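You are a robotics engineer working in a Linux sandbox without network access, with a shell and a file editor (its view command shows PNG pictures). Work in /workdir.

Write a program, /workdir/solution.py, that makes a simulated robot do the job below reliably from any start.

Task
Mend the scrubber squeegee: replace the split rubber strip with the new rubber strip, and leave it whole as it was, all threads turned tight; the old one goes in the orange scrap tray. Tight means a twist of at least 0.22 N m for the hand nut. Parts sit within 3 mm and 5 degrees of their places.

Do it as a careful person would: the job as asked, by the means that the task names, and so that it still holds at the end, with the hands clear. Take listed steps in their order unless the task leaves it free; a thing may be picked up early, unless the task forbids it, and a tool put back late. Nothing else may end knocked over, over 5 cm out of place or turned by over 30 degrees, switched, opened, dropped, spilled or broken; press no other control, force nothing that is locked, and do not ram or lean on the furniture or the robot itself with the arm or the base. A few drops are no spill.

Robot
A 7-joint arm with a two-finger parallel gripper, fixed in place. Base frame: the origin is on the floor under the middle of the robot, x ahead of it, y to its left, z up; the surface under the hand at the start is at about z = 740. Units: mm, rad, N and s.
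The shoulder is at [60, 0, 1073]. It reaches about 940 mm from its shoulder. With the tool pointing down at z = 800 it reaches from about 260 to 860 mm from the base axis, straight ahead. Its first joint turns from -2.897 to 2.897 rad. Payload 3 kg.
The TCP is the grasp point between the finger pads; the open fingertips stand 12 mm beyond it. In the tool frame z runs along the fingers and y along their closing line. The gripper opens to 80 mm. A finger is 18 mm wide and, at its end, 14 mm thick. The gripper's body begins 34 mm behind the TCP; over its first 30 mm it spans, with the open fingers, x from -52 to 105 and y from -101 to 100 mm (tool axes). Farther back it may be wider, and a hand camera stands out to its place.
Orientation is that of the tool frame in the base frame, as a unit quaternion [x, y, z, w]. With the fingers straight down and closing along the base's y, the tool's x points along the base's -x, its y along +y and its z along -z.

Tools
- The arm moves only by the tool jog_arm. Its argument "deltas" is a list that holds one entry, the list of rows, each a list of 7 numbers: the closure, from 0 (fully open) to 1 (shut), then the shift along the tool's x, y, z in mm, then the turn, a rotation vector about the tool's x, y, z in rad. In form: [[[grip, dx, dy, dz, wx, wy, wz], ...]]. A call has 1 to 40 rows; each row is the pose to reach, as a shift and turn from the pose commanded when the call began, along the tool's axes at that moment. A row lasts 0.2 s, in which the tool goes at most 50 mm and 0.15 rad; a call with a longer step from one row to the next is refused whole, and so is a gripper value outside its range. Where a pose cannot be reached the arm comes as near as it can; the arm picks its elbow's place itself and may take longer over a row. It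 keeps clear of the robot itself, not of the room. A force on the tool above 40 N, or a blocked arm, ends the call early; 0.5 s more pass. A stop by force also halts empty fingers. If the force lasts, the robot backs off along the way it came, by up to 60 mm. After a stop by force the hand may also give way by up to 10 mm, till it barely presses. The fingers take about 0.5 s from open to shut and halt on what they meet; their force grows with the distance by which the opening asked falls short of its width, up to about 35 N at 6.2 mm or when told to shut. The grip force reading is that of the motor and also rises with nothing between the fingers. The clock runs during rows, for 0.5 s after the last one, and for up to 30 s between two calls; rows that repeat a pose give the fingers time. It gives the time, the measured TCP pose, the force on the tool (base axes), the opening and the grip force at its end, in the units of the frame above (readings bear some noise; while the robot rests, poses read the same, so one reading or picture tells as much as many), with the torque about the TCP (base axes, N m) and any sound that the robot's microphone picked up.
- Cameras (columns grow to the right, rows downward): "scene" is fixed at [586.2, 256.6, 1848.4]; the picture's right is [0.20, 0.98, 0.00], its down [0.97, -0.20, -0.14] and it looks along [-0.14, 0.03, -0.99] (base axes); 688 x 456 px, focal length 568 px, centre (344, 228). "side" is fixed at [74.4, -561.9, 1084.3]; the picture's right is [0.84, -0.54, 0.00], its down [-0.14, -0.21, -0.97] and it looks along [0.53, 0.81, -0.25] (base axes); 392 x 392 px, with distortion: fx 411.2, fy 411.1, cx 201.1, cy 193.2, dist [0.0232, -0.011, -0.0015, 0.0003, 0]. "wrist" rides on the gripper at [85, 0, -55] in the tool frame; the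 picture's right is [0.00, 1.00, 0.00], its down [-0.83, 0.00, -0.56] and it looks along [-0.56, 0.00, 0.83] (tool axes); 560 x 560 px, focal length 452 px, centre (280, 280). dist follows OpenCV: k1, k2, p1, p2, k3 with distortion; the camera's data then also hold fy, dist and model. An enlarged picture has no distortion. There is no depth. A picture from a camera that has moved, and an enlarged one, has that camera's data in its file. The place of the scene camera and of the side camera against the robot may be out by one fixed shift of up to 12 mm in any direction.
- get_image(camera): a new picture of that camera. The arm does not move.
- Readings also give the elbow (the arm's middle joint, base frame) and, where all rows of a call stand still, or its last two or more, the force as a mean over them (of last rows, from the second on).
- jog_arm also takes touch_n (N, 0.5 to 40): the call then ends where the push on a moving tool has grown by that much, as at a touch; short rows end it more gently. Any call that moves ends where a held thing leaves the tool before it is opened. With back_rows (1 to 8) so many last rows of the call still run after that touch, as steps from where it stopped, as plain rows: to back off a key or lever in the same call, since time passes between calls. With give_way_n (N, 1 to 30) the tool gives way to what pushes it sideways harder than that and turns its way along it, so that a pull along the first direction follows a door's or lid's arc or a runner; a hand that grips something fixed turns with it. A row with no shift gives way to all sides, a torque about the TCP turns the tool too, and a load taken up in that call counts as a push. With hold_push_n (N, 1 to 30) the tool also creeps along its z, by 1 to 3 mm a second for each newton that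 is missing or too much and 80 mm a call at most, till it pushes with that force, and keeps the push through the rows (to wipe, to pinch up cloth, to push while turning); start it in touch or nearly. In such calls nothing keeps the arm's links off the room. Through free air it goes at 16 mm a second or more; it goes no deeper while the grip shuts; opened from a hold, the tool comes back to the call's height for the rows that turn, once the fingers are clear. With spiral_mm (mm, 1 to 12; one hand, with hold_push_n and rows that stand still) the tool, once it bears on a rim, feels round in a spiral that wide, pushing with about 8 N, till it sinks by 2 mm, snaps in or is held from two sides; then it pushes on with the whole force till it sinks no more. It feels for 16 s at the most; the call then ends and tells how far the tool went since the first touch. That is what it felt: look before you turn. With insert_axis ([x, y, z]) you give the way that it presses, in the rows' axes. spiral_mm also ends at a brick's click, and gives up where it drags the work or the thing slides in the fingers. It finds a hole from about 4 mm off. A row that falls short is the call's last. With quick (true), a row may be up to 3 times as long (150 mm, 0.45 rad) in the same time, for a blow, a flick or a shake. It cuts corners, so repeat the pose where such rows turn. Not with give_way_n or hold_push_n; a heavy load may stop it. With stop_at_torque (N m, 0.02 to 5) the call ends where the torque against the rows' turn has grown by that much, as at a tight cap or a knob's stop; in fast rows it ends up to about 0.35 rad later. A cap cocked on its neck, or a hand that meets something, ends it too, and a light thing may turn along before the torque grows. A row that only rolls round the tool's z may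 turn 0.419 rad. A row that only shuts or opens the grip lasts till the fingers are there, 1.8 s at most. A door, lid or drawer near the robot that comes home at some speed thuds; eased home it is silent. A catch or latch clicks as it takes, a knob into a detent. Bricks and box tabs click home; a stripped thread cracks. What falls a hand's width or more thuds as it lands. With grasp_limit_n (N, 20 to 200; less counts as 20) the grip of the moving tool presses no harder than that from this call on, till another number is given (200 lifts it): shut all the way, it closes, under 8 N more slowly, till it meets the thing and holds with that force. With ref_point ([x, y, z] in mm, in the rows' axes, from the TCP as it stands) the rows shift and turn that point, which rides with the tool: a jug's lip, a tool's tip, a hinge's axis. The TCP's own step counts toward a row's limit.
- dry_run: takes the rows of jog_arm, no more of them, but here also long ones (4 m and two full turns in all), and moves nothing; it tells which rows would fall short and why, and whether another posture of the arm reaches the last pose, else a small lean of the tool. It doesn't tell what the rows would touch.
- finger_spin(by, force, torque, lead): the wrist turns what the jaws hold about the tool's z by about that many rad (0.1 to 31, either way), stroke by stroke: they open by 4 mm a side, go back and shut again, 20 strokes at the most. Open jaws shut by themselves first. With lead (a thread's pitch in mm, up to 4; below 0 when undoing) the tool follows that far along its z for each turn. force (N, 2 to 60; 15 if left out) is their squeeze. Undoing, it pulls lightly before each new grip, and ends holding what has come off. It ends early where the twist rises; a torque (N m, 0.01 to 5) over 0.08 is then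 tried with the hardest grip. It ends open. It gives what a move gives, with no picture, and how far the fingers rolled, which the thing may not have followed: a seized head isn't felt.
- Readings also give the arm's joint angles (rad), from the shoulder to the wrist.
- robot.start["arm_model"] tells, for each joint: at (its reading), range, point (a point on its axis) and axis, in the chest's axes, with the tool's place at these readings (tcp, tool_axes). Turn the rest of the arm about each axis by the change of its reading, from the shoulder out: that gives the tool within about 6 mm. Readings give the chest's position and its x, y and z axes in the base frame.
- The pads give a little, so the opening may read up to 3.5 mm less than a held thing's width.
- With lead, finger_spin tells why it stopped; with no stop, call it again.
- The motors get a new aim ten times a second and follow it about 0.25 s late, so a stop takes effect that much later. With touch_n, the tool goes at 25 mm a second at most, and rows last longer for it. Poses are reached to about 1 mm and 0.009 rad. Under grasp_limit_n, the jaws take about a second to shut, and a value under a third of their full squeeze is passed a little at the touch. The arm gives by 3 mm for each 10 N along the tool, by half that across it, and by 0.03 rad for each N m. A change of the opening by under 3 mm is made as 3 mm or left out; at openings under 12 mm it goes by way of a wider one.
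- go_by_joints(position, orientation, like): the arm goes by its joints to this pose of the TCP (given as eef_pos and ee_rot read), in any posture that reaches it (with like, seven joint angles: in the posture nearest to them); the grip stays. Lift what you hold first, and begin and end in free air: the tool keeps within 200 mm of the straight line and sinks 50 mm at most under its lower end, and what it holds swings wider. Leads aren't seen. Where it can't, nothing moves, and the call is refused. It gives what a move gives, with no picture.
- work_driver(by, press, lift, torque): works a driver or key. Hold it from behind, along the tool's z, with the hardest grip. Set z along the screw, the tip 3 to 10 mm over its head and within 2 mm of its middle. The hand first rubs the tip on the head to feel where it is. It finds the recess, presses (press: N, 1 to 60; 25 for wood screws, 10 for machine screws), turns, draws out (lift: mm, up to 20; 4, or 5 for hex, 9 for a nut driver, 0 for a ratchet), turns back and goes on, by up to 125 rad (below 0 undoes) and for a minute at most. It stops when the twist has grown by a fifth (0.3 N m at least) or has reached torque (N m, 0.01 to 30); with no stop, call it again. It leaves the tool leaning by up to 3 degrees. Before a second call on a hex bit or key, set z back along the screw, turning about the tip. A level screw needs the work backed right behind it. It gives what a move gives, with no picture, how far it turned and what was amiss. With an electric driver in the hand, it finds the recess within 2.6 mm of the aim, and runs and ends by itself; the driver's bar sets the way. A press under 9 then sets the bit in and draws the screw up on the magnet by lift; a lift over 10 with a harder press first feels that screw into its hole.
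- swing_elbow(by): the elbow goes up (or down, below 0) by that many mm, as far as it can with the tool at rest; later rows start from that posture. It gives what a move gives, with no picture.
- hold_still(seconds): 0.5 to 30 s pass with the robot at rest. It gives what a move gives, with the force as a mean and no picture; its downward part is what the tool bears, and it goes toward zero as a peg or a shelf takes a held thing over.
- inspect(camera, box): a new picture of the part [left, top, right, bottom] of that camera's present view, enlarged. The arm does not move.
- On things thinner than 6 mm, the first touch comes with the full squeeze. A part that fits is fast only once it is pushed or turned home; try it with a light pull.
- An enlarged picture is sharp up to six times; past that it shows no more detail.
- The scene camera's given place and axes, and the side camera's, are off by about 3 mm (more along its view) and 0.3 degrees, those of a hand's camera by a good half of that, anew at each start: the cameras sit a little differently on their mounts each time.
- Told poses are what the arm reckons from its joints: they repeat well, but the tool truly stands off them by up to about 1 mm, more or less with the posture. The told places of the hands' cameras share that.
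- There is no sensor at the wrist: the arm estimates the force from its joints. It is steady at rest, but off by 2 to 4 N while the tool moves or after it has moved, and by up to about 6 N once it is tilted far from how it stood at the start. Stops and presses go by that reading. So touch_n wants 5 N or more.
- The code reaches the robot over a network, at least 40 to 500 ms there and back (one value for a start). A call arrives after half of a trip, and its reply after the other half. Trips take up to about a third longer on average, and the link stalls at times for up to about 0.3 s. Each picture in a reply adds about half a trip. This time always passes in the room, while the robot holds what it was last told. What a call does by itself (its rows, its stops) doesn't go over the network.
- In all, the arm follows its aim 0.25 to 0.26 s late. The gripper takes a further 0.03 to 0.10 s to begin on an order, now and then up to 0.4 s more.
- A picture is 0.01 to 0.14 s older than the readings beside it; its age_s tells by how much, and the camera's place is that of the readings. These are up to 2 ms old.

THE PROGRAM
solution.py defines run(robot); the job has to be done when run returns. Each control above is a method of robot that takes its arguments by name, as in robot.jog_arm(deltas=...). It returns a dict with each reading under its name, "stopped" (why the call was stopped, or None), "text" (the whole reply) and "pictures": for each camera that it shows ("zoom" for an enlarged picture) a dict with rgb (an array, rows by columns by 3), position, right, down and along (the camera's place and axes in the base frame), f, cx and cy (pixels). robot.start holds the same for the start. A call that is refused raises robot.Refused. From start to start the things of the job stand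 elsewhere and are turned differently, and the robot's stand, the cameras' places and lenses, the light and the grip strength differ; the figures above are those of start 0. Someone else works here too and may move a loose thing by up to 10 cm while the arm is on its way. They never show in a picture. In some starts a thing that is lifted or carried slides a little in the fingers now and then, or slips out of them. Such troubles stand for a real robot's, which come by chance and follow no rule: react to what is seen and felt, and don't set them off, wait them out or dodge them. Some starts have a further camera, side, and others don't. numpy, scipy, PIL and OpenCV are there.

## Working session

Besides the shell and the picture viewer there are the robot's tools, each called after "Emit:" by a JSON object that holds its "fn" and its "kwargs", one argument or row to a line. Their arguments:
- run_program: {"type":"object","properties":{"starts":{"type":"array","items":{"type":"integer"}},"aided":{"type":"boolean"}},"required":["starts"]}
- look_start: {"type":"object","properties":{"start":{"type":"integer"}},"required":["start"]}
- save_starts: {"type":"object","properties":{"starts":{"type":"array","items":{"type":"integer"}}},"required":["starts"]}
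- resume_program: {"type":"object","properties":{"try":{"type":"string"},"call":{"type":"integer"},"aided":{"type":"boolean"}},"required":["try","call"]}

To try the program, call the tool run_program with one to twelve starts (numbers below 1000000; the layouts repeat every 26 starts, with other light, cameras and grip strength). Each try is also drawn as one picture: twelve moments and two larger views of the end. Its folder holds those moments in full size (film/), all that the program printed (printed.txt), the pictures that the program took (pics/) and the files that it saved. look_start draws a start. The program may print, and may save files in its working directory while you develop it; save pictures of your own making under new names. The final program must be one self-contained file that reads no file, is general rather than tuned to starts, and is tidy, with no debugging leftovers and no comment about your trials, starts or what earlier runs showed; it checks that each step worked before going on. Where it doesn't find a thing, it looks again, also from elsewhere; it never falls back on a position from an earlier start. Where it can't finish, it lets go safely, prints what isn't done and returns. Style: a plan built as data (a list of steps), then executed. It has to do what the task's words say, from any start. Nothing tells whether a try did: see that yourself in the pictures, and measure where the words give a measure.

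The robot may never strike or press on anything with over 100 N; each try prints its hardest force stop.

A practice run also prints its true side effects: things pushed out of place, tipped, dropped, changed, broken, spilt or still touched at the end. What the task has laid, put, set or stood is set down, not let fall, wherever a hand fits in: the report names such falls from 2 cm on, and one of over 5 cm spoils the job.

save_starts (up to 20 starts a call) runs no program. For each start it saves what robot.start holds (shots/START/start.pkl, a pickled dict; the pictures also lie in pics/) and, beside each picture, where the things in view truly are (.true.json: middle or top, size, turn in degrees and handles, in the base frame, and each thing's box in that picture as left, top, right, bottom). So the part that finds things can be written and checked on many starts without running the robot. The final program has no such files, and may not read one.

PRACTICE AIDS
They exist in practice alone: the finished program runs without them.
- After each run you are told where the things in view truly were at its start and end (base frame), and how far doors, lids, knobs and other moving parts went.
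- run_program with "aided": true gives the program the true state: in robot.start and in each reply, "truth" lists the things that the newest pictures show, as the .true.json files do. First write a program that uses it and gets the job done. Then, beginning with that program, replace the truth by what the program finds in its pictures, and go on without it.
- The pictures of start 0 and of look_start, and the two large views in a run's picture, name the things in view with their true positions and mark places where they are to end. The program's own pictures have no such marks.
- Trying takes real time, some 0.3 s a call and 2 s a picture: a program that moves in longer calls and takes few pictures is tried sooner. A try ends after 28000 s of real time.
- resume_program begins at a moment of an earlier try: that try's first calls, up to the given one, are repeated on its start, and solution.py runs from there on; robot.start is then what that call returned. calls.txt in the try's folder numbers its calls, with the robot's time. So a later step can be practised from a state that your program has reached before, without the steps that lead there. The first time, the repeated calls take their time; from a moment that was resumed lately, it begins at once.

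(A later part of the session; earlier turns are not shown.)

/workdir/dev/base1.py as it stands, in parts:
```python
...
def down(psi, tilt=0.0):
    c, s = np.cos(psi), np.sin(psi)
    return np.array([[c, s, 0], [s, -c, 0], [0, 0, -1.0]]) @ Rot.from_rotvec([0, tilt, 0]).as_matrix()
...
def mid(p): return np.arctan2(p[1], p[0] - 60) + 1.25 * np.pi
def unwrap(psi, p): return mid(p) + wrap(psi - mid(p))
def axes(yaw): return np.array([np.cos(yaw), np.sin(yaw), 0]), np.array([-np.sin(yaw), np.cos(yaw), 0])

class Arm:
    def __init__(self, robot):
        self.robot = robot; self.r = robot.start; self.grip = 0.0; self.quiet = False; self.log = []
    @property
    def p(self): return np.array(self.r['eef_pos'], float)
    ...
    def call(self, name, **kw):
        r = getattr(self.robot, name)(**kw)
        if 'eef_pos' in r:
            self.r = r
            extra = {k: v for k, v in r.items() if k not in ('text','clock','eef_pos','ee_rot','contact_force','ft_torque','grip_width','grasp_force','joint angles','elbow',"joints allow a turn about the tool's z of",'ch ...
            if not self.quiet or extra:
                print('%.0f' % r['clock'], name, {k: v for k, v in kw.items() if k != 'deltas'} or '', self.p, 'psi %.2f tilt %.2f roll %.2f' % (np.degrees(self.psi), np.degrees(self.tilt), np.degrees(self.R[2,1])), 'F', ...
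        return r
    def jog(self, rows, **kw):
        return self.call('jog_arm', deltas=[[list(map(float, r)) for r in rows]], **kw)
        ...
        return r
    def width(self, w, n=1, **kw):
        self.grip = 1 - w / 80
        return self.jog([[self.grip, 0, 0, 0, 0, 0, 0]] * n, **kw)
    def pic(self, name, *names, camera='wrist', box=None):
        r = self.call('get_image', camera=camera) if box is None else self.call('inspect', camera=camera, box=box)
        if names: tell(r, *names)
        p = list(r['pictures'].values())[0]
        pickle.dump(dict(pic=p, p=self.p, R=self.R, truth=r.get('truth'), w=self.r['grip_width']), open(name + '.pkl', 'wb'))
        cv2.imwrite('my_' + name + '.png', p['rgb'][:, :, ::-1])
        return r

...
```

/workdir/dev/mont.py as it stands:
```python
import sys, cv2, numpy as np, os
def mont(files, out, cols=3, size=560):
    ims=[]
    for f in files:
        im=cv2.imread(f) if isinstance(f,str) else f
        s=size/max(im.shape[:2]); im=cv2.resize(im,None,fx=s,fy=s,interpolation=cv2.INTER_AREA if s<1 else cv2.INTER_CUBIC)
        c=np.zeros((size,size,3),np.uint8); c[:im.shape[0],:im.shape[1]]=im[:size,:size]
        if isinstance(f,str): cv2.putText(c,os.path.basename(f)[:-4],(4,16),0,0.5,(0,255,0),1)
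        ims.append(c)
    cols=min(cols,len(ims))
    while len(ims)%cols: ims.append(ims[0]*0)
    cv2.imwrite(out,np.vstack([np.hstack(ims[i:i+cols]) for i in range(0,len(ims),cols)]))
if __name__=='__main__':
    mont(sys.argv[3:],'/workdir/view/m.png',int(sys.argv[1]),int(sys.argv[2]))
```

```bash
cd /workdir; python3 - <<'EOF'
s=open('dev/base1.py').read()
old=s[s.index("    def jog(self"):s.index("    def width(")]
new='''    def jog(self, rows, free=False, **kw):
        r = self.call('jog_arm', deltas=[[list(map(float, r)) for r in rows]], **kw)
        self.ap = self.ap + self.aR @ np.array(rows[-1][1:4], float); self.aR = self.aR @ Rot.from_rotvec(np.array(rows[-1][4:], float)).as_matrix()
        e = self.p - self.ap; w = Rot.from_matrix(self.R @ self.aR.T).as_rotvec()
        if r['stopped'] or free: print('       aim err', e, np.degrees(w)) if (r['stopped'] or np.abs(e).max() > 1.0 or np.abs(w).max() > 0.009) else None
        if r['stopped'] or 'hold_push_n' in kw or 'give_way_n' in kw: self.ap, self.aR = self.p, self.R
        elif free:
            self.ap = self.ap + e * np.where(np.abs(e) > 1.1, 1, 0.25)
            self.aR = Rot.from_rotvec(w * np.where(np.abs(w) > 0.009, 1, 0.25)).as_matrix() @ self.aR
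        return r
    def move(self, p, psi=None, tilt=0.0, step=40, rstep=0.12, grip=None, free=True, **kw):
        if grip is not None: self.grip = grip
        p = np.array(p, float); p0, R0, psi0, t0 = self.ap, self.aR, self.psi, self.tilt
        psi = self.want if psi is None else psi
        self.want = psi = unwrap(psi, p)
        n = int(min(40, max(1, np.ceil(np.linalg.norm(p - p0) / step), np.ceil(np.hypot(psi - psi0, tilt - t0) / rstep))))
        rows = []
        for k in np.arange(1, n + 1) / n:
            rows.append([self.grip, *(R0.T @ (p - p0) * k), *Rot.from_matrix(R0.T @ down(psi0 + k * (psi - psi0), t0 + k * (tilt - t0))).as_rotvec()])
        r = self.jog(rows, free=free, **kw)
        if any(k.startswith('out of reach') for k in r): raise RuntimeError('reach')
        return r
'''
s=s.replace(old,new).replace("self.log = []","self.log = []\n        self.ap, self.aR, self.want = self.p, self.R, self.psi")
open('dev/base1.py','w').write(s)
EOF
cat > dev/exp6.py <<'EOF'
def run(robot):
    a = Arm(robot)
    c = np.array([519., 232.6, 0]); yaw = np.radians(-86); u, v = axes(yaw)
    def at(du, dv, z): return c + du * u + dv * v + z * Z
    a.move(at(0, 0, 950), yaw)
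    for k, s in enumerate((100, -100)):
        for j, (dp, back, z) in enumerate([(0, 45, 850), (-np.pi / 2, 45, 850), (np.pi / 2 - .4, 45, 850), (0, 0, 830), (0, 55, 900)]):
            psi = yaw + dp
            a.move(at(s, 0, z) - back * axes(psi)[0], psi); a.pic(f'nut{k}_{j}')
        m = mid(at(s, 0, 0))
        a.move(at(s, 0, 830), m - np.pi / 2, grip=1 - 50 / 80); a.move(at(s, 0, 805), step=10); a.pic(f'nut{k}_at')
        a.quiet = True
        g0 = 1 - 46 / 80
        for i in range(14):
            if i == 0:
                a.width(0); a.quiet = False
                for j in range(8): a.jog([[1, 0, 0, 0, 0, 0, -0.02]])
                a.quiet = True
                a.jog([[1, 0, 0, 0, 0, 0, -(np.pi - .16) * j / 8] for j in range(1, 9)])
            else:
                a.jog([[g0, 0, 0, 0, 0, 0, 0], [g0, 0, 0, -0.5, 0, 0, 0]] + [[g0, 0, 0, -0.5, 0, 0, np.pi * j / 8] for j in range(1, 9)] + [[g0, 0, 0, -0.5, 0, 0, np.pi], [1, 0, 0, -0.5, 0, 0, np.pi]] + [[1, 0, 0, -0.5, 0, 0, np.pi * (8 - j) / 8] for j in range(1, 9)])
        a.quiet = False; a.grip = 1
        a.want = a.psi
        a.move(a.ap + 20 * Z, step=2, touch_n=8); a.pic(f'nut{k}_up', 'nut', 'scrubber')
        a.move(at(s, 0, 850), yaw - np.pi / 2); a.pic(f'nut{k}_held')
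        a.move(at(0.6 * s, -85, 850)); a.move(at(0.6 * s, -85, 765))
        a.move(at(0.6 * s, -85, 745), step=2, touch_n=6)
        a.move(a.p + 0.5 * Z); a.width(50); a.pic(f'nut{k}_down', 'nut')
        a.move(at(0.6 * s, -125, 830)); a.pic(f'nut{k}_parked', 'nut')
        a.move(a.p + 60 * Z)
    for k, s in enumerate((100, -100)):
        a.move(at(s - 60, 0, 830), yaw); a.pic(f'barstud{k}_0')
        a.move(at(s - 30, 0, 830), yaw); a.pic(f'barstud{k}_1')
    a.move(at(30, 0, 830), yaw, grip=1 - 44 / 80)
    a.move(at(30, 0, 800)); a.move(at(30, 0, 785), step=2, touch_n=6)
    a.move(a.p + 1.5 * Z); a.pic('bar_open')
    a.width(0); a.pic('bar_grip', 'bar', 'scrubber')
    a.move(a.ap + 30 * Z, step=3, touch_n=10); a.pic('bar_up', 'bar', 'scrubber', 'split')
    a.move(a.ap + 30 * v); a.pic('bar_side', 'bar')
    a.move(at(30, -150, 830)); a.move(at(30, -150, 765)); a.move(at(30, -150, 745), step=2, touch_n=6)
    a.move(a.p + 0.5 * Z); a.width(44); a.pic('bar_down', 'bar')
    a.move(at(30, -150, 850)); a.pic('bar_parked', 'bar')
    a.move(at(40, -8, 830), grip=1 - 64 / 80); a.pic('old_0')
    a.move(at(0, -8, 787)); a.pic('old_open')
    a.width(0); a.pic('old_grip', 'split', 'scrubber')
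    a.move(a.ap + 35 * Z, step=3, touch_n=10); a.pic('old_up', 'split', 'scrubber')
    t = np.array([524., -58, 0])
    a.move(a.ap + 30 * Z); a.pic('scene_a', camera='scene')
    a.move(t + 850 * Z, np.radians(-186)); a.pic('old_tray', 'split')
    a.move(t + 800 * Z); a.pic('old_tray2', 'split')
    a.move(t + 770 * Z); a.move(t + 745 * Z, step=2, touch_n=6)
    a.width(56); a.pic('old_down', 'split')
    a.move(t + 900 * Z); a.pic('old_in', 'split', 'tray')
    for k, s in enumerate((100, -100)):
        a.move(at(s - 60, 0, 830), yaw); a.pic(f'stud{k}_0', 'scrubber')
        a.move(at(s - 30, 0, 830), yaw); a.pic(f'stud{k}_1')
        a.move(at(s - 70, 0, 825), yaw); a.pic(f'stud{k}_2', box=[180, 0, 380, 200])
    a.move(at(0, 0, 920), yaw); a.pic('bare')
EOF
cat dev/base1.py dev/exp6.py > solution.py
```

```text
(no output)
```

Emit:
{"fn": "run_program", "kwargs": {
  "starts": [0],
  "aided": true
}}

```text
start 0: the program ran to its end; ended at 349 s after 160 calls; force stops 0; side effects: none; picture: runs/009_start0/film.png
truly, at the start (base frame, mm): scrubber squeegee middle [533.0, 234.0, 771.0], turned -86.0 degrees; new rubber strip middle [486.0, 626.0, 756.0], turned -177.0 degrees; clamp bar middle [519.0, 233.0, 786.0], turned -86.0 degrees; hand nut middle [512.0, 332.0, 799.0], turned -86.0 degrees; hand nut middle [526.0, 133.0, 799.0], turned -86.0 degrees; split rubber strip middle [511.0, 232.0, 778.0], turned -86.0 degrees; orange scrap tray top [524.0, -58.0, 744.0], turned -96.0 degrees
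truly, at the end (base frame, mm): scrubber squeegee middle [533.0, 234.0, 771.0], turned -86.0 degrees; new rubber strip middle [486.0, 626.0, 756.0], turned -177.0 degrees; clamp bar middle [370.0, 223.0, 745.0], turned -86.0 degrees; hand nut middle [430.0, 287.0, 748.0], turned 116.0 degrees; hand nut middle [438.0, 166.0, 748.0], turned 116.0 degrees; split rubber strip middle [525.0, -57.0, 746.0], turned 174.0 degrees; orange scrap tray top [524.0, -56.0, 744.0], turned -96.0 degrees; squeegee leaflet middle [763.0, 353.0, 873.0], turned -94.0 degrees; scrap tray middle [524.0, -56.0, 755.0], turned -96.0 degrees; strip rest middle [486.0, 626.0, 747.0], turned -177.0 degrees
4.3 35.2 q37 -0.283 -0.234 
      T split rubber strip [525.0, -58.0, 792.0] 174.0 1 [789.0, 794.0]
325 jog_arm  [523.8 -57.5 770. ] psi 173.81 tilt 0.01 roll 0.11 F [-1.2, 0.3, -1.3] T [-0.11, -0.03, -0.12] w 44.3 35.3 q37 -0.222 -0.274 
328 jog_arm {'touch_n': 6} [524.  -58.1 756.2] psi 173.81 tilt 0.11 roll -0.01 F [-1.7, -0.1, 0.6] T [0.02, -0.07, -0.03] w 44.3 35.4 q37 -0.194 -0.291 {'stopped': "stopped in row 10: the force on the tool changed by as much as was asked; the commanded pose now lies on the row's line, as far along as the tool got", 'stopped in row 10': "the force on the tool changed by as much as was asked; the commanded pose now lies on the row's line, as far along as the tool got"}
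       aim err [ 0.  -0.1 11.2] [ 0.01  0.11 -0.19]
329 jog_arm  [524.  -58.1 756.2] psi 173.81 tilt 0.11 roll -0.01 F [-1.6, -0.2, 0.5] T [0.02, -0.15, -0.09] w 56.4 0.1 q37 -0.195 -0.29 {'mean force': [-1.47, -0.15, 0.6]}
      T split rubber strip [525.0, -57.0, 746.0] 174.0 0 [744.0, 749.0]
331 jog_arm  [523.  -58.1 900. ] psi 174.16 tilt 0.00 roll 0.00 F [-1.0, -0.8, -0.5] T [0.17, -0.1, -0.04] w 56.4 0.2 q37 -0.408 -0.054 
      T split rubber strip [525.0, -57.0, 746.0] 174.0 0 [744.0, 749.0]
      T orange scrap tray [524.0, -56.0, 744.0] -96.0 None None
      T scrap tray [524.0, -56.0, 755.0] -96.0 0 [740.0, 770.0]
336 jog_arm  [521.3 192.4 829.5] psi 274.13 tilt -0.01 roll 0.16 F [-1.1, -1.2, 0.7] T [0.08, -0.21, 0.0] w 56.4 0.2 q37 0.012 -1.241 
      T scrubber squeegee [533.0, 234.0, 771.0] -86.0 0 [740.0, 802.0]
337 jog_arm  [523.5 162.8 829.4] psi 273.97 tilt -0.16 roll -0.01 F [-0.8, 0.7, -0.5] T [-0.07, -0.05, 0.07] w 56.4 0.1 q37 0.007 -1.307 
339 jog_arm  [520.5 203.4 824.2] psi 273.97 tilt -0.01 roll 0.16 F [0.0, -1.2, 0.5] T [0.23, -0.19, -0.01] w 56.4 0.1 q37 -0.012 -1.232 
342 jog_arm  [507.8 391.4 829.4] psi 273.97 tilt 0.17 roll -0.32 F [-0.9, 0.3, -0.3] T [-0.01, -0.16, -0.01] w 56.4 0.0 q37 0.052 -0.883 
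      T scrubber squeegee [533.0, 234.0, 771.0] -86.0 0 [740.0, 802.0]
344 jog_arm  [508.9 361.6 829.9] psi 273.97 tilt 0.01 roll -0.32 F [-1.9, 0.1, -0.1] T [0.19, -0.31, -0.14] w 56.4 0.1 q37 0.051 -0.927 
       aim err [-1.03 -0.68 -0.1 ] [ 0.01 -0.32 -0.03]
346 jog_arm  [507.  402.2 824.6] psi 274.13 tilt 0.09 roll -0.24 F [-1.9, -0.9, -0.4] T [-0.02, -0.39, 0.06] w 56.4 0.0 q37 0.031 -0.885 
349 jog_arm  [519.5 233.2 919.9] psi 274.13 tilt 0.09 roll -0.24 F [-1.1, -0.5, 0.1] T [0.08, -0.24, 0.1] w 56.4 0.0 q37 -0.009 -1.169
```

```bash
cd /workdir; sed -e "s/{'stopped': \"stopped in row.*/STOP/" -e 's/q37.*{.mean/{m/' runs/009_start0/printed.txt | cut -c1-140 | sed -n '1,32p;66,125p'; cd runs/009_start0; python3 ../../dev/mont.py 4 460 my_nut0_0.png my_nut0_3.png my_nut0_held.png my_nut0_parked.png my_barstud0_0.png my_bar_open.png my_bar_up.png my_bar_side.png my_bar_parked.png my_old_open.png my_old_up.png my_old_tray.png my_old_in.png my_stud0_0.png my_stud0_2.png my_bare.png
```

```text
4 jog_arm  [519.2 231.8 950. ] psi 274.13 tilt -0.01 roll 0.32 F [-0.5, -0.8, 0.4] T [0.04, -0.03, -0.13] w 80.0 0.2 q37 -0.262 -1.197 
5 jog_arm  [522.8 176.7 849.8] psi 273.89 tilt 0.08 roll -0.08 F [-0.9, -1.2, 0.3] T [0.13, -0.17, -0.03] w 80.0 0.1 q37 -0.293 -1.386 
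       aim err [-0.04 -1.03 -0.2 ] [-0.08 -0.08 -0.11]
9 jog_arm  [570.9 136.  850. ] psi 183.78 tilt -0.01 roll 0.23 F [-1.1, -0.9, 0.7] T [0.19, -0.23, 0.23] w 80.0 0.0 q37 -0.55 -0.072 
15 jog_arm  [483.1 147.7 850. ] psi 341.11 tilt 0.00 roll 0.00 F [-0.8, -0.7, 1.3] T [-0.04, -0.12, -0.05] w 80.0 0.1 q37 -0.129 -2.512 
18 jog_arm  [525.9 132.9 829.6] psi 273.73 tilt -0.08 roll 0.08 F [-0.9, -0.8, 1.1] T [0.04, -0.11, -0.01] w 80.0 0.0 q37 -0.304 -1.511 
20 jog_arm  [522.  188.  899.8] psi 273.89 tilt 0.00 roll 0.00 F [-0.2, -1.5, -0.1] T [0.17, -0.06, 0.05] w 80.0 0.0 q37 -0.316 -1.306 
25 jog_arm  [526.  132.7 830.7] psi 150.93 tilt -0.11 roll 0.03 F [0.5, -1.0, 0.7] T [0.07, -0.16, -0.02] w 49.9 0.0 q37 -0.588 0.48 
27 jog_arm  [526.  132.8 804.2] psi 151.18 tilt -0.11 roll 0.03 F [-0.9, -1.2, 0.7] T [0.04, -0.34, -0.1] w 49.9 0.1 q37 -0.511 0.419 
29 jog_arm  [525.7 132.4 804.4] psi 151.18 tilt -0.14 roll -0.08 F [0.3, -1.0, 0.7] T [-0.04, -0.18, 0.0] w 32.5 35.2 {m force': [-1.02, -1.
30 jog_arm  [525.7 132.4 804.4] psi 152.09 tilt -0.08 roll -0.33 F [-1.2, -0.8, 0.9] T [0.04, -0.35, -0.13] w 32.5 34.6 q37 -0.515 0.412 
31 jog_arm  [525.7 132.4 804.4] psi 153.07 tilt 0.22 roll -0.05 F [-1.6, -1.2, 1.9] T [-0.02, -0.21, -0.15] w 32.5 35.1 q37 -0.506 0.389 
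32 jog_arm  [525.6 132.5 804.5] psi 154.46 tilt -0.25 roll -0.06 F [-1.8, 0.1, 1.5] T [-0.03, -0.21, -0.16] w 32.2 34.6 q37 -0.504 0.372 
33 jog_arm  [525.6 132.5 804.5] psi 155.51 tilt -0.09 roll 0.14 F [-0.9, -0.7, 1.7] T [0.16, -0.36, -0.04] w 32.2 34.4 q37 -0.497 0.353 
34 jog_arm  [525.8 132.4 804.5] psi 156.57 tilt -0.09 roll 0.14 F [0.1, -0.6, 1.2] T [0.15, -0.2, -0.05] w 32.2 33.9 q37 -0.492 0.335 
36 jog_arm  [526.1 132.3 804.5] psi 157.74 tilt -0.11 roll 0.02 F [0.4, -1.5, 1.2] T [0.13, -0.25, 0.05] w 31.9 33.1 q37 -0.489 0.319 
36 jog_arm  [526.3 132.3 804.5] psi 158.91 tilt -0.11 roll 0.02 F [0.6, -1.9, 0.6] T [0.19, -0.2, -0.02] w 31.9 32.6 q37 -0.485 0.302 
38 jog_arm  [526.2 132.3 804.5] psi 160.30 tilt -0.11 roll 0.02 F [0.0, -2.1, 0.8] T [0.11, -0.09, -0.02] w 31.6 31.8 q37 -0.482 0.281 
118 jog_arm {'touch_n': 8} [526.1 133.  832. ] psi 331.62 tilt -0.08 roll 0.14 F [-1.6, -0.9, -0.5] T [0.04, -0.35, -0.15] w 31.0 34.8 q37 0
      T scrubber squeegee [533.0, 234.0, 771.0] -86.0 0 [740.0, 802.0]
      T hand nut [512.0, 333.0, 799.0] -86.0 0 [791.0, 808.0]
      T hand nut [527.0, 133.0, 826.0] -96.0 0 [817.0, 834.0]
124 jog_arm  [526.1 132.9 850. ] psi 184.24 tilt -0.23 roll -0.01 F [-0.8, -0.1, -0.1] T [0.16, -0.16, -0.07] w 31.0 34.8 q37 -0.236 0.119 
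126 jog_arm  [437.9 166.6 849.9] psi 184.24 tilt -0.12 roll 0.11 F [0.0, -1.5, -0.9] T [0.09, -0.24, -0.04] w 31.0 34.6 q37 -0.202 0.311 
127 jog_arm  [438.5 166.9 765.1] psi 184.24 tilt -0.12 roll 0.11 F [-0.5, -1.1, 0.7] T [0.09, -0.1, 0.01] w 31.0 34.5 q37 -0.084 0.185 
130 jog_arm {'touch_n': 6} [438.5 167.4 754.7] psi 184.24 tilt -0.00 roll 0.11 F [-0.9, -1.1, 0.9] T [0.17, -0.2, -0.14] w 31.0 35.1 q37 -0.
       aim err [0.11 0.58 9.7 ] [0.11 0.   0.24]
131 jog_arm  [438.7 166.2 754.7] psi 183.67 tilt -0.00 roll 0.11 F [-1.2, -1.1, 0.9] T [0.23, -0.13, -0.04] w 31.0 34.9 q37 -0.066 0.182 
       aim err [ 0.2 -1.2 -0.5] [ 0.11  0.   -0.33]
132 jog_arm  [438.2 167.2 754.6] psi 183.67 tilt 0.12 roll -0.23 F [-1.2, -1.2, 0.2] T [0.2, -0.21, -0.15] w 49.9 0.1 {m force': [-1.12, -1.
      T hand nut [512.0, 333.0, 799.0] -86.0 0 [791.0, 808.0]
      T hand nut [438.0, 166.0, 748.0] 116.0 0 [740.0, 757.0]
269 jog_arm  [389.6 283.3 830.1] psi 183.90 tilt -0.01 roll 0.23 F [-1.2, -1.0, 0.5] T [0.07, -0.02, -0.04] w 49.9 0.1 q37 -0.066 0.609 
      T hand nut [430.0, 287.0, 748.0] 116.0 0 [740.0, 757.0]
      T hand nut [438.0, 166.0, 748.0] 116.0 0 [740.0, 757.0]
271 jog_arm  [389.2 283.2 890.2] psi 183.90 tilt 0.11 roll 0.12 F [-0.4, 0.4, -1.2] T [0.04, -0.06, -0.17] w 49.9 0.1 q37 -0.072 0.637 
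275 jog_arm  [522.8 193.3 830.7] psi 274.13 tilt 0.01 roll -0.16 F [-0.3, 0.5, -0.1] T [-0.09, -0.07, 0.23] w 49.9 0.1 q37 0.003 -1.248 
       aim err [1.01 0.6  0.7 ] [ 0.01 -0.16  0.13]
276 jog_arm  [523.5 163.3 830.3] psi 273.97 tilt -0.08 roll -0.08 F [-0.9, 0.0, 0.6] T [0.17, -0.18, -0.15] w 49.9 0.0 q37 -0.005 -1.307 
279 jog_arm  [508.5 392.9 829.6] psi 273.89 tilt 0.16 roll 0.01 F [-0.7, -0.7, -0.3] T [0.12, -0.1, -0.07] w 49.9 0.0 q37 0.042 -0.89 
281 jog_arm  [509.8 362.5 829.7] psi 273.97 tilt 0.00 roll 0.00 F [-0.8, -0.3, -0.2] T [0.01, -0.2, 0.02] w 49.9 0.1 q37 0.044 -0.937 
283 jog_arm  [521.2 202.4 829.9] psi 274.13 tilt -0.24 roll -0.09 F [-1.6, 0.4, 1.4] T [-0.11, -0.24, 0.08] w 44.0 0.1 q37 -0.017 -1.243 
284 jog_arm  [521.1 202.3 799.9] psi 273.97 tilt -0.08 roll -0.08 F [-0.4, -1.4, 0.9] T [0.22, -0.08, -0.09] w 44.0 0.0 q37 -0.014 -1.237 
286 jog_arm {'touch_n': 6} [520.6 202.3 793.2] psi 273.97 tilt 0.00 roll 0.00 F [-1.5, -1.5, 4.5] T [0.14, -0.23, -0.1] w 44.0 0.3 q37 -0.01
       aim err [-0.49 -0.37  8.2 ] [-0.    0.   -0.03]
287 jog_arm  [520.4 202.  793.9] psi 273.97 tilt 0.00 roll 0.00 F [-0.5, -0.9, 0.8] T [0.2, -0.25, -0.22] w 44.0 0.0 q37 -0.012 -1.236 
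290 jog_arm  [520.5 202.  794.1] psi 273.97 tilt 0.00 roll 0.00 F [-1.0, -1.1, 2.4] T [-0.32, -0.22, -0.25] w 23.6 35.0 {m force': [-0.29, -
      T scrubber squeegee [533.0, 234.0, 771.0] -86.0 0 [740.0, 802.0]
      T clamp bar [519.0, 233.0, 786.0] -86.0 0 [781.0, 791.0]
293 jog_arm {'touch_n': 10} [520.9 202.  824.3] psi 273.97 tilt 0.08 roll -0.08 F [-0.9, -0.3, -2.0] T [0.01, -0.23, 0.07] w 23.6 34.7 q37 -
      T scrubber squeegee [533.0, 234.0, 771.0] -86.0 0 [740.0, 802.0]
      T clamp bar [519.0, 233.0, 816.0] -86.0 0 [811.0, 821.0]
      T split rubber strip [511.0, 233.0, 778.0] -86.0 0 [776.0, 781.0]
294 jog_arm  [550.6 204.9 824.1] psi 273.97 tilt 0.16 roll 0.01 F [-1.0, -0.5, -0.9] T [0.04, -0.23, 0.16] w 23.6 35.1 q37 -0.01 -1.25 
      T clamp bar [549.0, 236.0, 816.0] -86.0 0 [811.0, 821.0]
297 jog_arm  [371.6 191.3 830.1] psi 273.97 tilt -0.08 roll -0.08 F [-0.3, 0.5, -0.8] T [0.02, -0.15, -0.02] w 23.6 34.9 q37 0.054 -1.079 
298 jog_arm  [372.  192.5 764.9] psi 273.97 tilt -0.08 roll -0.08 F [-1.7, -1.2, 0.4] T [0.11, -0.24, 0.13] w 23.6 34.5 q37 0.012 -1.026 
301 jog_arm {'touch_n': 6} [371.7 192.7 753.4] psi 274.13 tilt 0.00 roll 0.00 F [-2.2, -0.3, 0.0] T [-0.06, -0.21, 0.1] w 23.6 35.4 q37 0.00
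       aim err [0.24 0.49 8.4 ] [-0.    0.    0.13]
302 jog_arm  [371.8 192.5 753.9] psi 273.97 tilt 0.16 roll 0.01 F [-1.8, -1.0, -1.7] T [0.2, -0.24, -0.16] w 23.6 35.0 q37 0.003 -1.023 
303 jog_arm  [371.9 192.5 753.9] psi 273.97 tilt -0.08 roll -0.08 F [-1.6, -1.0, -0.7] T [0.25, -0.21, -0.15] w 44.6 0.1 {m force': [-1.7, -
      T clamp bar [370.0, 223.0, 745.0] -86.0 0 [740.0, 750.0]
305 jog_arm  [371.6 192.1 850. ] psi 273.97 tilt -0.25 roll 0.07 F [-1.5, -0.7, 0.5] T [-0.16, -0.24, -0.1] w 44.6 0.0 q37 0.105 -1.108 
      T clamp bar [370.0, 223.0, 745.0] -86.0 0 [740.0, 750.0]
307 jog_arm  [514.2 191.4 829.7] psi 273.97 tilt -0.17 roll 0.32 F [-1.7, 0.3, 0.2] T [-0.01, -0.38, -0.01] w 64.5 0.1 q37 0.045 -1.229 
309 jog_arm  [511.4 231.8 786.3] psi 273.89 tilt 0.16 roll 0.01 F [0.1, -1.0, 0.1] T [0.11, -0.09, -0.1] w 64.5 0.1 q37 0.04 -1.122 
311 jog_arm  [511.3 231.9 786.6] psi 273.97 tilt 0.01 roll -0.16 F [-0.4, -0.7, 0.0] T [-0.05, -0.17, -0.02] w 44.3 35.3 {m force': [-0.18, 
      T scrubber squeegee [533.0, 234.0, 771.0] -86.0 0 [740.0, 802.0]
      T split rubber strip [512.0, 233.0, 779.0] -86.0 1 [776.0, 782.0]
315 jog_arm {'touch_n': 10} [511.  232.  821.2] psi 273.97 tilt 0.01 roll -0.16 F [-1.6, -0.6, -1.1] T [0.02, -0.35, -0.23] w 44.3 35.0 q37 
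      T scrubber squeegee [533.0, 234.0, 771.0] -86.0 0 [740.0, 802.0]
      T split rubber strip [511.0, 233.0, 813.0] -86.0 1 [811.0, 816.0]
317 jog_arm  [511.1 232.  852.1] psi 273.97 tilt 0.01 roll -0.16 F [-1.5, -0.1, -0.4] T [0.08, -0.3, 0.03] w 44.3 34.7 q37 0.065 -1.138 
321 jog_arm  [524.4 -57.8 849.3] psi 174.15 tilt 0.35 roll 0.10 F [-0.3, 0.6, -0.9] T [-0.16, -0.05, -0.03] w 44.3 35.2 q37 -0.319 -0.129 
      T split rubber strip [525.0, -58.0, 842.0] 174.0 1 [839.0, 845.0]
323 jog_arm  [524.2 -58.2 799.3] psi 173.93 tilt 0.12 roll 0.11 F [-1.2, -1.5, 0.4] T [0.02, -0.15, 0.04] w 44.3 35.2 q37 -0.283 -0.234 
      T split rubber strip [525.0, -58.0, 792.0] 174.0 1 [789.0, 794.0]
325 jog_arm  [523.8 -57.5 770. ] psi 173.81 tilt 0.01 roll 0.11 F [-1.2, 0.3, -1.3] T [-0.11, -0.03, -0.12] w 44.3 35.3 q37 -0.222 -0.274 
328 jog_arm {'touch_n': 6} [524.  -58.1 756.2] psi 173.81 tilt 0.11 roll -0.01 F [-1.7, -0.1, 0.6] T [0.02, -0.07, -0.03] w 44.3 35.4 q37 -0
       aim err [ 0.  -0.1 11.2] [ 0.01  0.11 -0.19]
329 jog_arm  [524.  -58.1 756.2] psi 173.81 tilt 0.11 roll -0.01 F [-1.6, -0.2, 0.5] T [0.02, -0.15, -0.09] w 56.4 0.1 {m force': [-1.47, -0
      T split rubber strip [525.0, -57.0, 746.0] 174.0 0 [744.0, 749.0]
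331 jog_arm  [523.  -58.1 900. ] psi 174.16 tilt 0.00 roll 0.00 F [-1.0, -0.8, -0.5] T [0.17, -0.1, -0.04] w 56.4 0.2 q37 -0.408 -0.054 
      T split rubber strip [525.0, -57.0, 746.0] 174.0 0 [744.0, 749.0]
      T orange scrap tray [524.0, -56.0, 744.0] -96.0 None None
      T scrap tray [524.0, -56.0, 755.0] -96.0 0 [740.0, 770.0]
336 jog_arm  [521.3 192.4 829.5] psi 274.13 tilt -0.01 roll 0.16 F [-1.1, -1.2, 0.7] T [0.08, -0.21, 0.0] w 56.4 0.2 q37 0.012 -1.241 
      T scrubber squeegee [533.0, 234.0, 771.0] -86.0 0 [740.0, 802.0]
337 jog_arm  [523.5 162.8 829.4] psi 273.97 tilt -0.16 roll -0.01 F [-0.8, 0.7, -0.5] T [-0.07, -0.05, 0.07] w 56.4 0.1 q37 0.007 -1.307 
339 jog_arm  [520.5 203.4 824.2] psi 273.97 tilt -0.01 roll 0.16 F [0.0, -1.2, 0.5] T [0.23, -0.19, -0.01] w 56.4 0.1 q37 -0.012 -1.232 
342 jog_arm  [507.8 391.4 829.4] psi 273.97 tilt 0.17 roll -0.32 F [-0.9, 0.3, -0.3] T [-0.01, -0.16, -0.01] w 56.4 0.0 q37 0.052 -0.883 
      T scrubber squeegee [533.0, 234.0, 771.0] -86.0 0 [740.0, 802.0]
```

View /workdir/view/m.png

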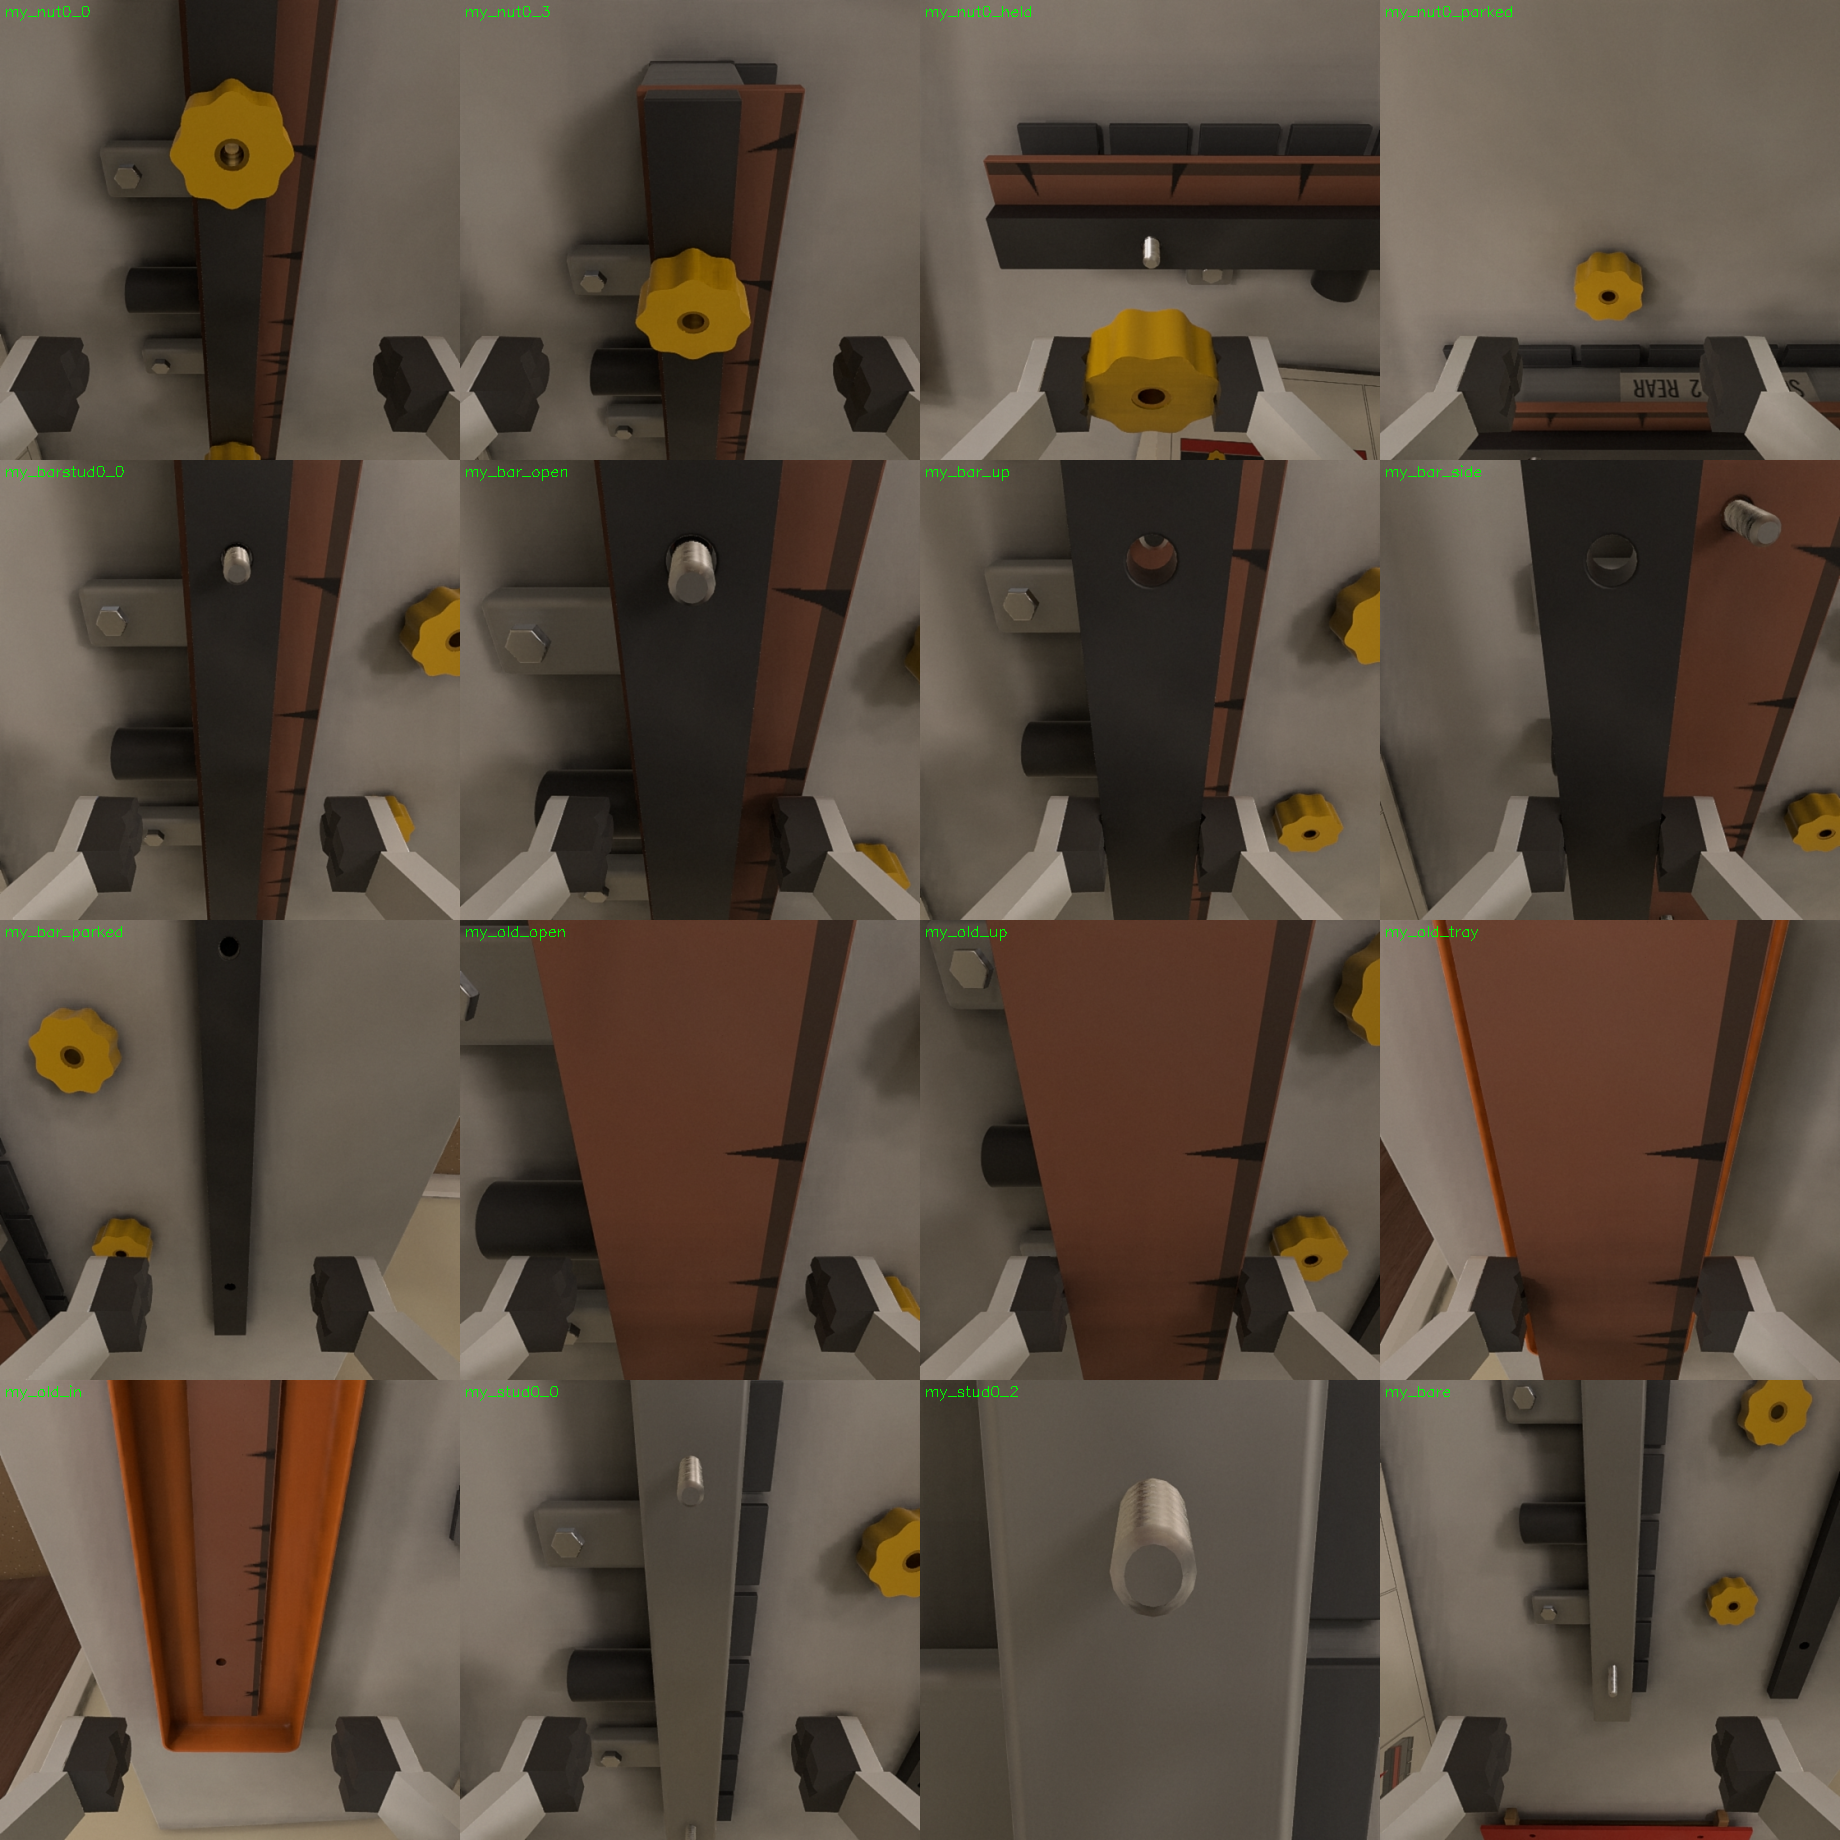

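```bash
cd /workdir; cat > dev/vis0.py <<'EOF'
import numpy as np, cv2, pickle
from scipy.spatial.transform import Rotation as Rot
from scipy.optimize import least_squares
np.set_printoptions(precision=2, suppress=True, linewidth=200)
Z = np.array([0, 0, 1.0])
def axes(yaw): return np.array([np.cos(yaw), np.sin(yaw), 0]), np.array([-np.sin(yaw), np.cos(yaw), 0])
class View:
    def __init__(self, pic, mount=np.zeros(6)):
        self.pic = pic
        self.rgb = pic['rgb'].astype(np.float32)
        R = Rot.from_matrix(np.column_stack([pic['right'], pic['down'], pic['along']])).as_matrix()
        self.p = np.array(pic['position']) + R @ mount[:3]
        self.R = R @ Rot.from_rotvec(mount[3:]).as_matrix()
        self.f, self.c = pic['f'], np.array([pic['cx'] - 0.5, pic['cy'] - 0.5])
    def project(self, P):
        q = (np.asarray(P) - self.p) @ self.R
        return self.c + self.f * q[..., :2] / q[..., 2:]
    def on_plane(self, px, z):
        px = np.asarray(px, float)
        d = np.concatenate([(px - self.c) / self.f, np.ones(px.shape[:-1] + (1,))], -1) @ self.R.T
        return self.p + d * (z - self.p[2]) / d[..., 2:]
    def rectify(self, c, yaw, hu, hv, res):
        u, v = axes(yaw)
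        a, b = np.meshgrid(np.arange(-hu, hu + res / 2, res), np.arange(hv, -hv - res / 2, -res))
        px = self.project(c + a[..., None] * u + b[..., None] * v).astype(np.float32)
        return cv2.remap(self.rgb, px[..., 0], px[..., 1], cv2.INTER_CUBIC)
def load(run, name): return pickle.load(open(f'/workdir/runs/{run}/{name}.pkl', 'rb'))
def grid(im, step):
    im = np.clip(im * 1.5, 0, 255).astype(np.uint8)[:, :, ::-1].copy(); h, w = im.shape[:2]
    for k in range(-40, 41):
        x = int(w // 2 + k * step); y = int(h // 2 + k * step); L = 14 if k % 5 == 0 else 6
        cv2.line(im, (x, h // 2 - L // 2), (x, h // 2 + L // 2), (0, 255, 0), 1); cv2.line(im, (w // 2 - L // 2, y), (w // 2 + L // 2, y), (0, 255, 0), 1)
    return im
EOF
cat > dev/t1.py <<'EOF'
from vis0 import *
from mont import mont
r='009_start0'; yaw=np.radians(-86); u,v=axes(yaw); c=np.array([519,232.6,0])
ims=[]
for name,P,h in [('nut0_0',c+100*u+808*Z,20),('nut0_held',c+100*u+802*Z,20),('stud0_2',c+100*u+802*Z,10),('bar_side',c+100*u+30*v+821*Z,15),('bar_up',c+100*u+821*Z,15),('barstud0_0',c+100*u+802*Z,10)]:
    V=View(load(r,name)['pic']); res=h/300
    ims.append(grid(V.rectify(P,yaw,h,h,res),1/res))
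mont(ims,'/workdir/view/m.png',3,601)
EOF
cd dev; python3 t1.py
```

```text
(no output)
```

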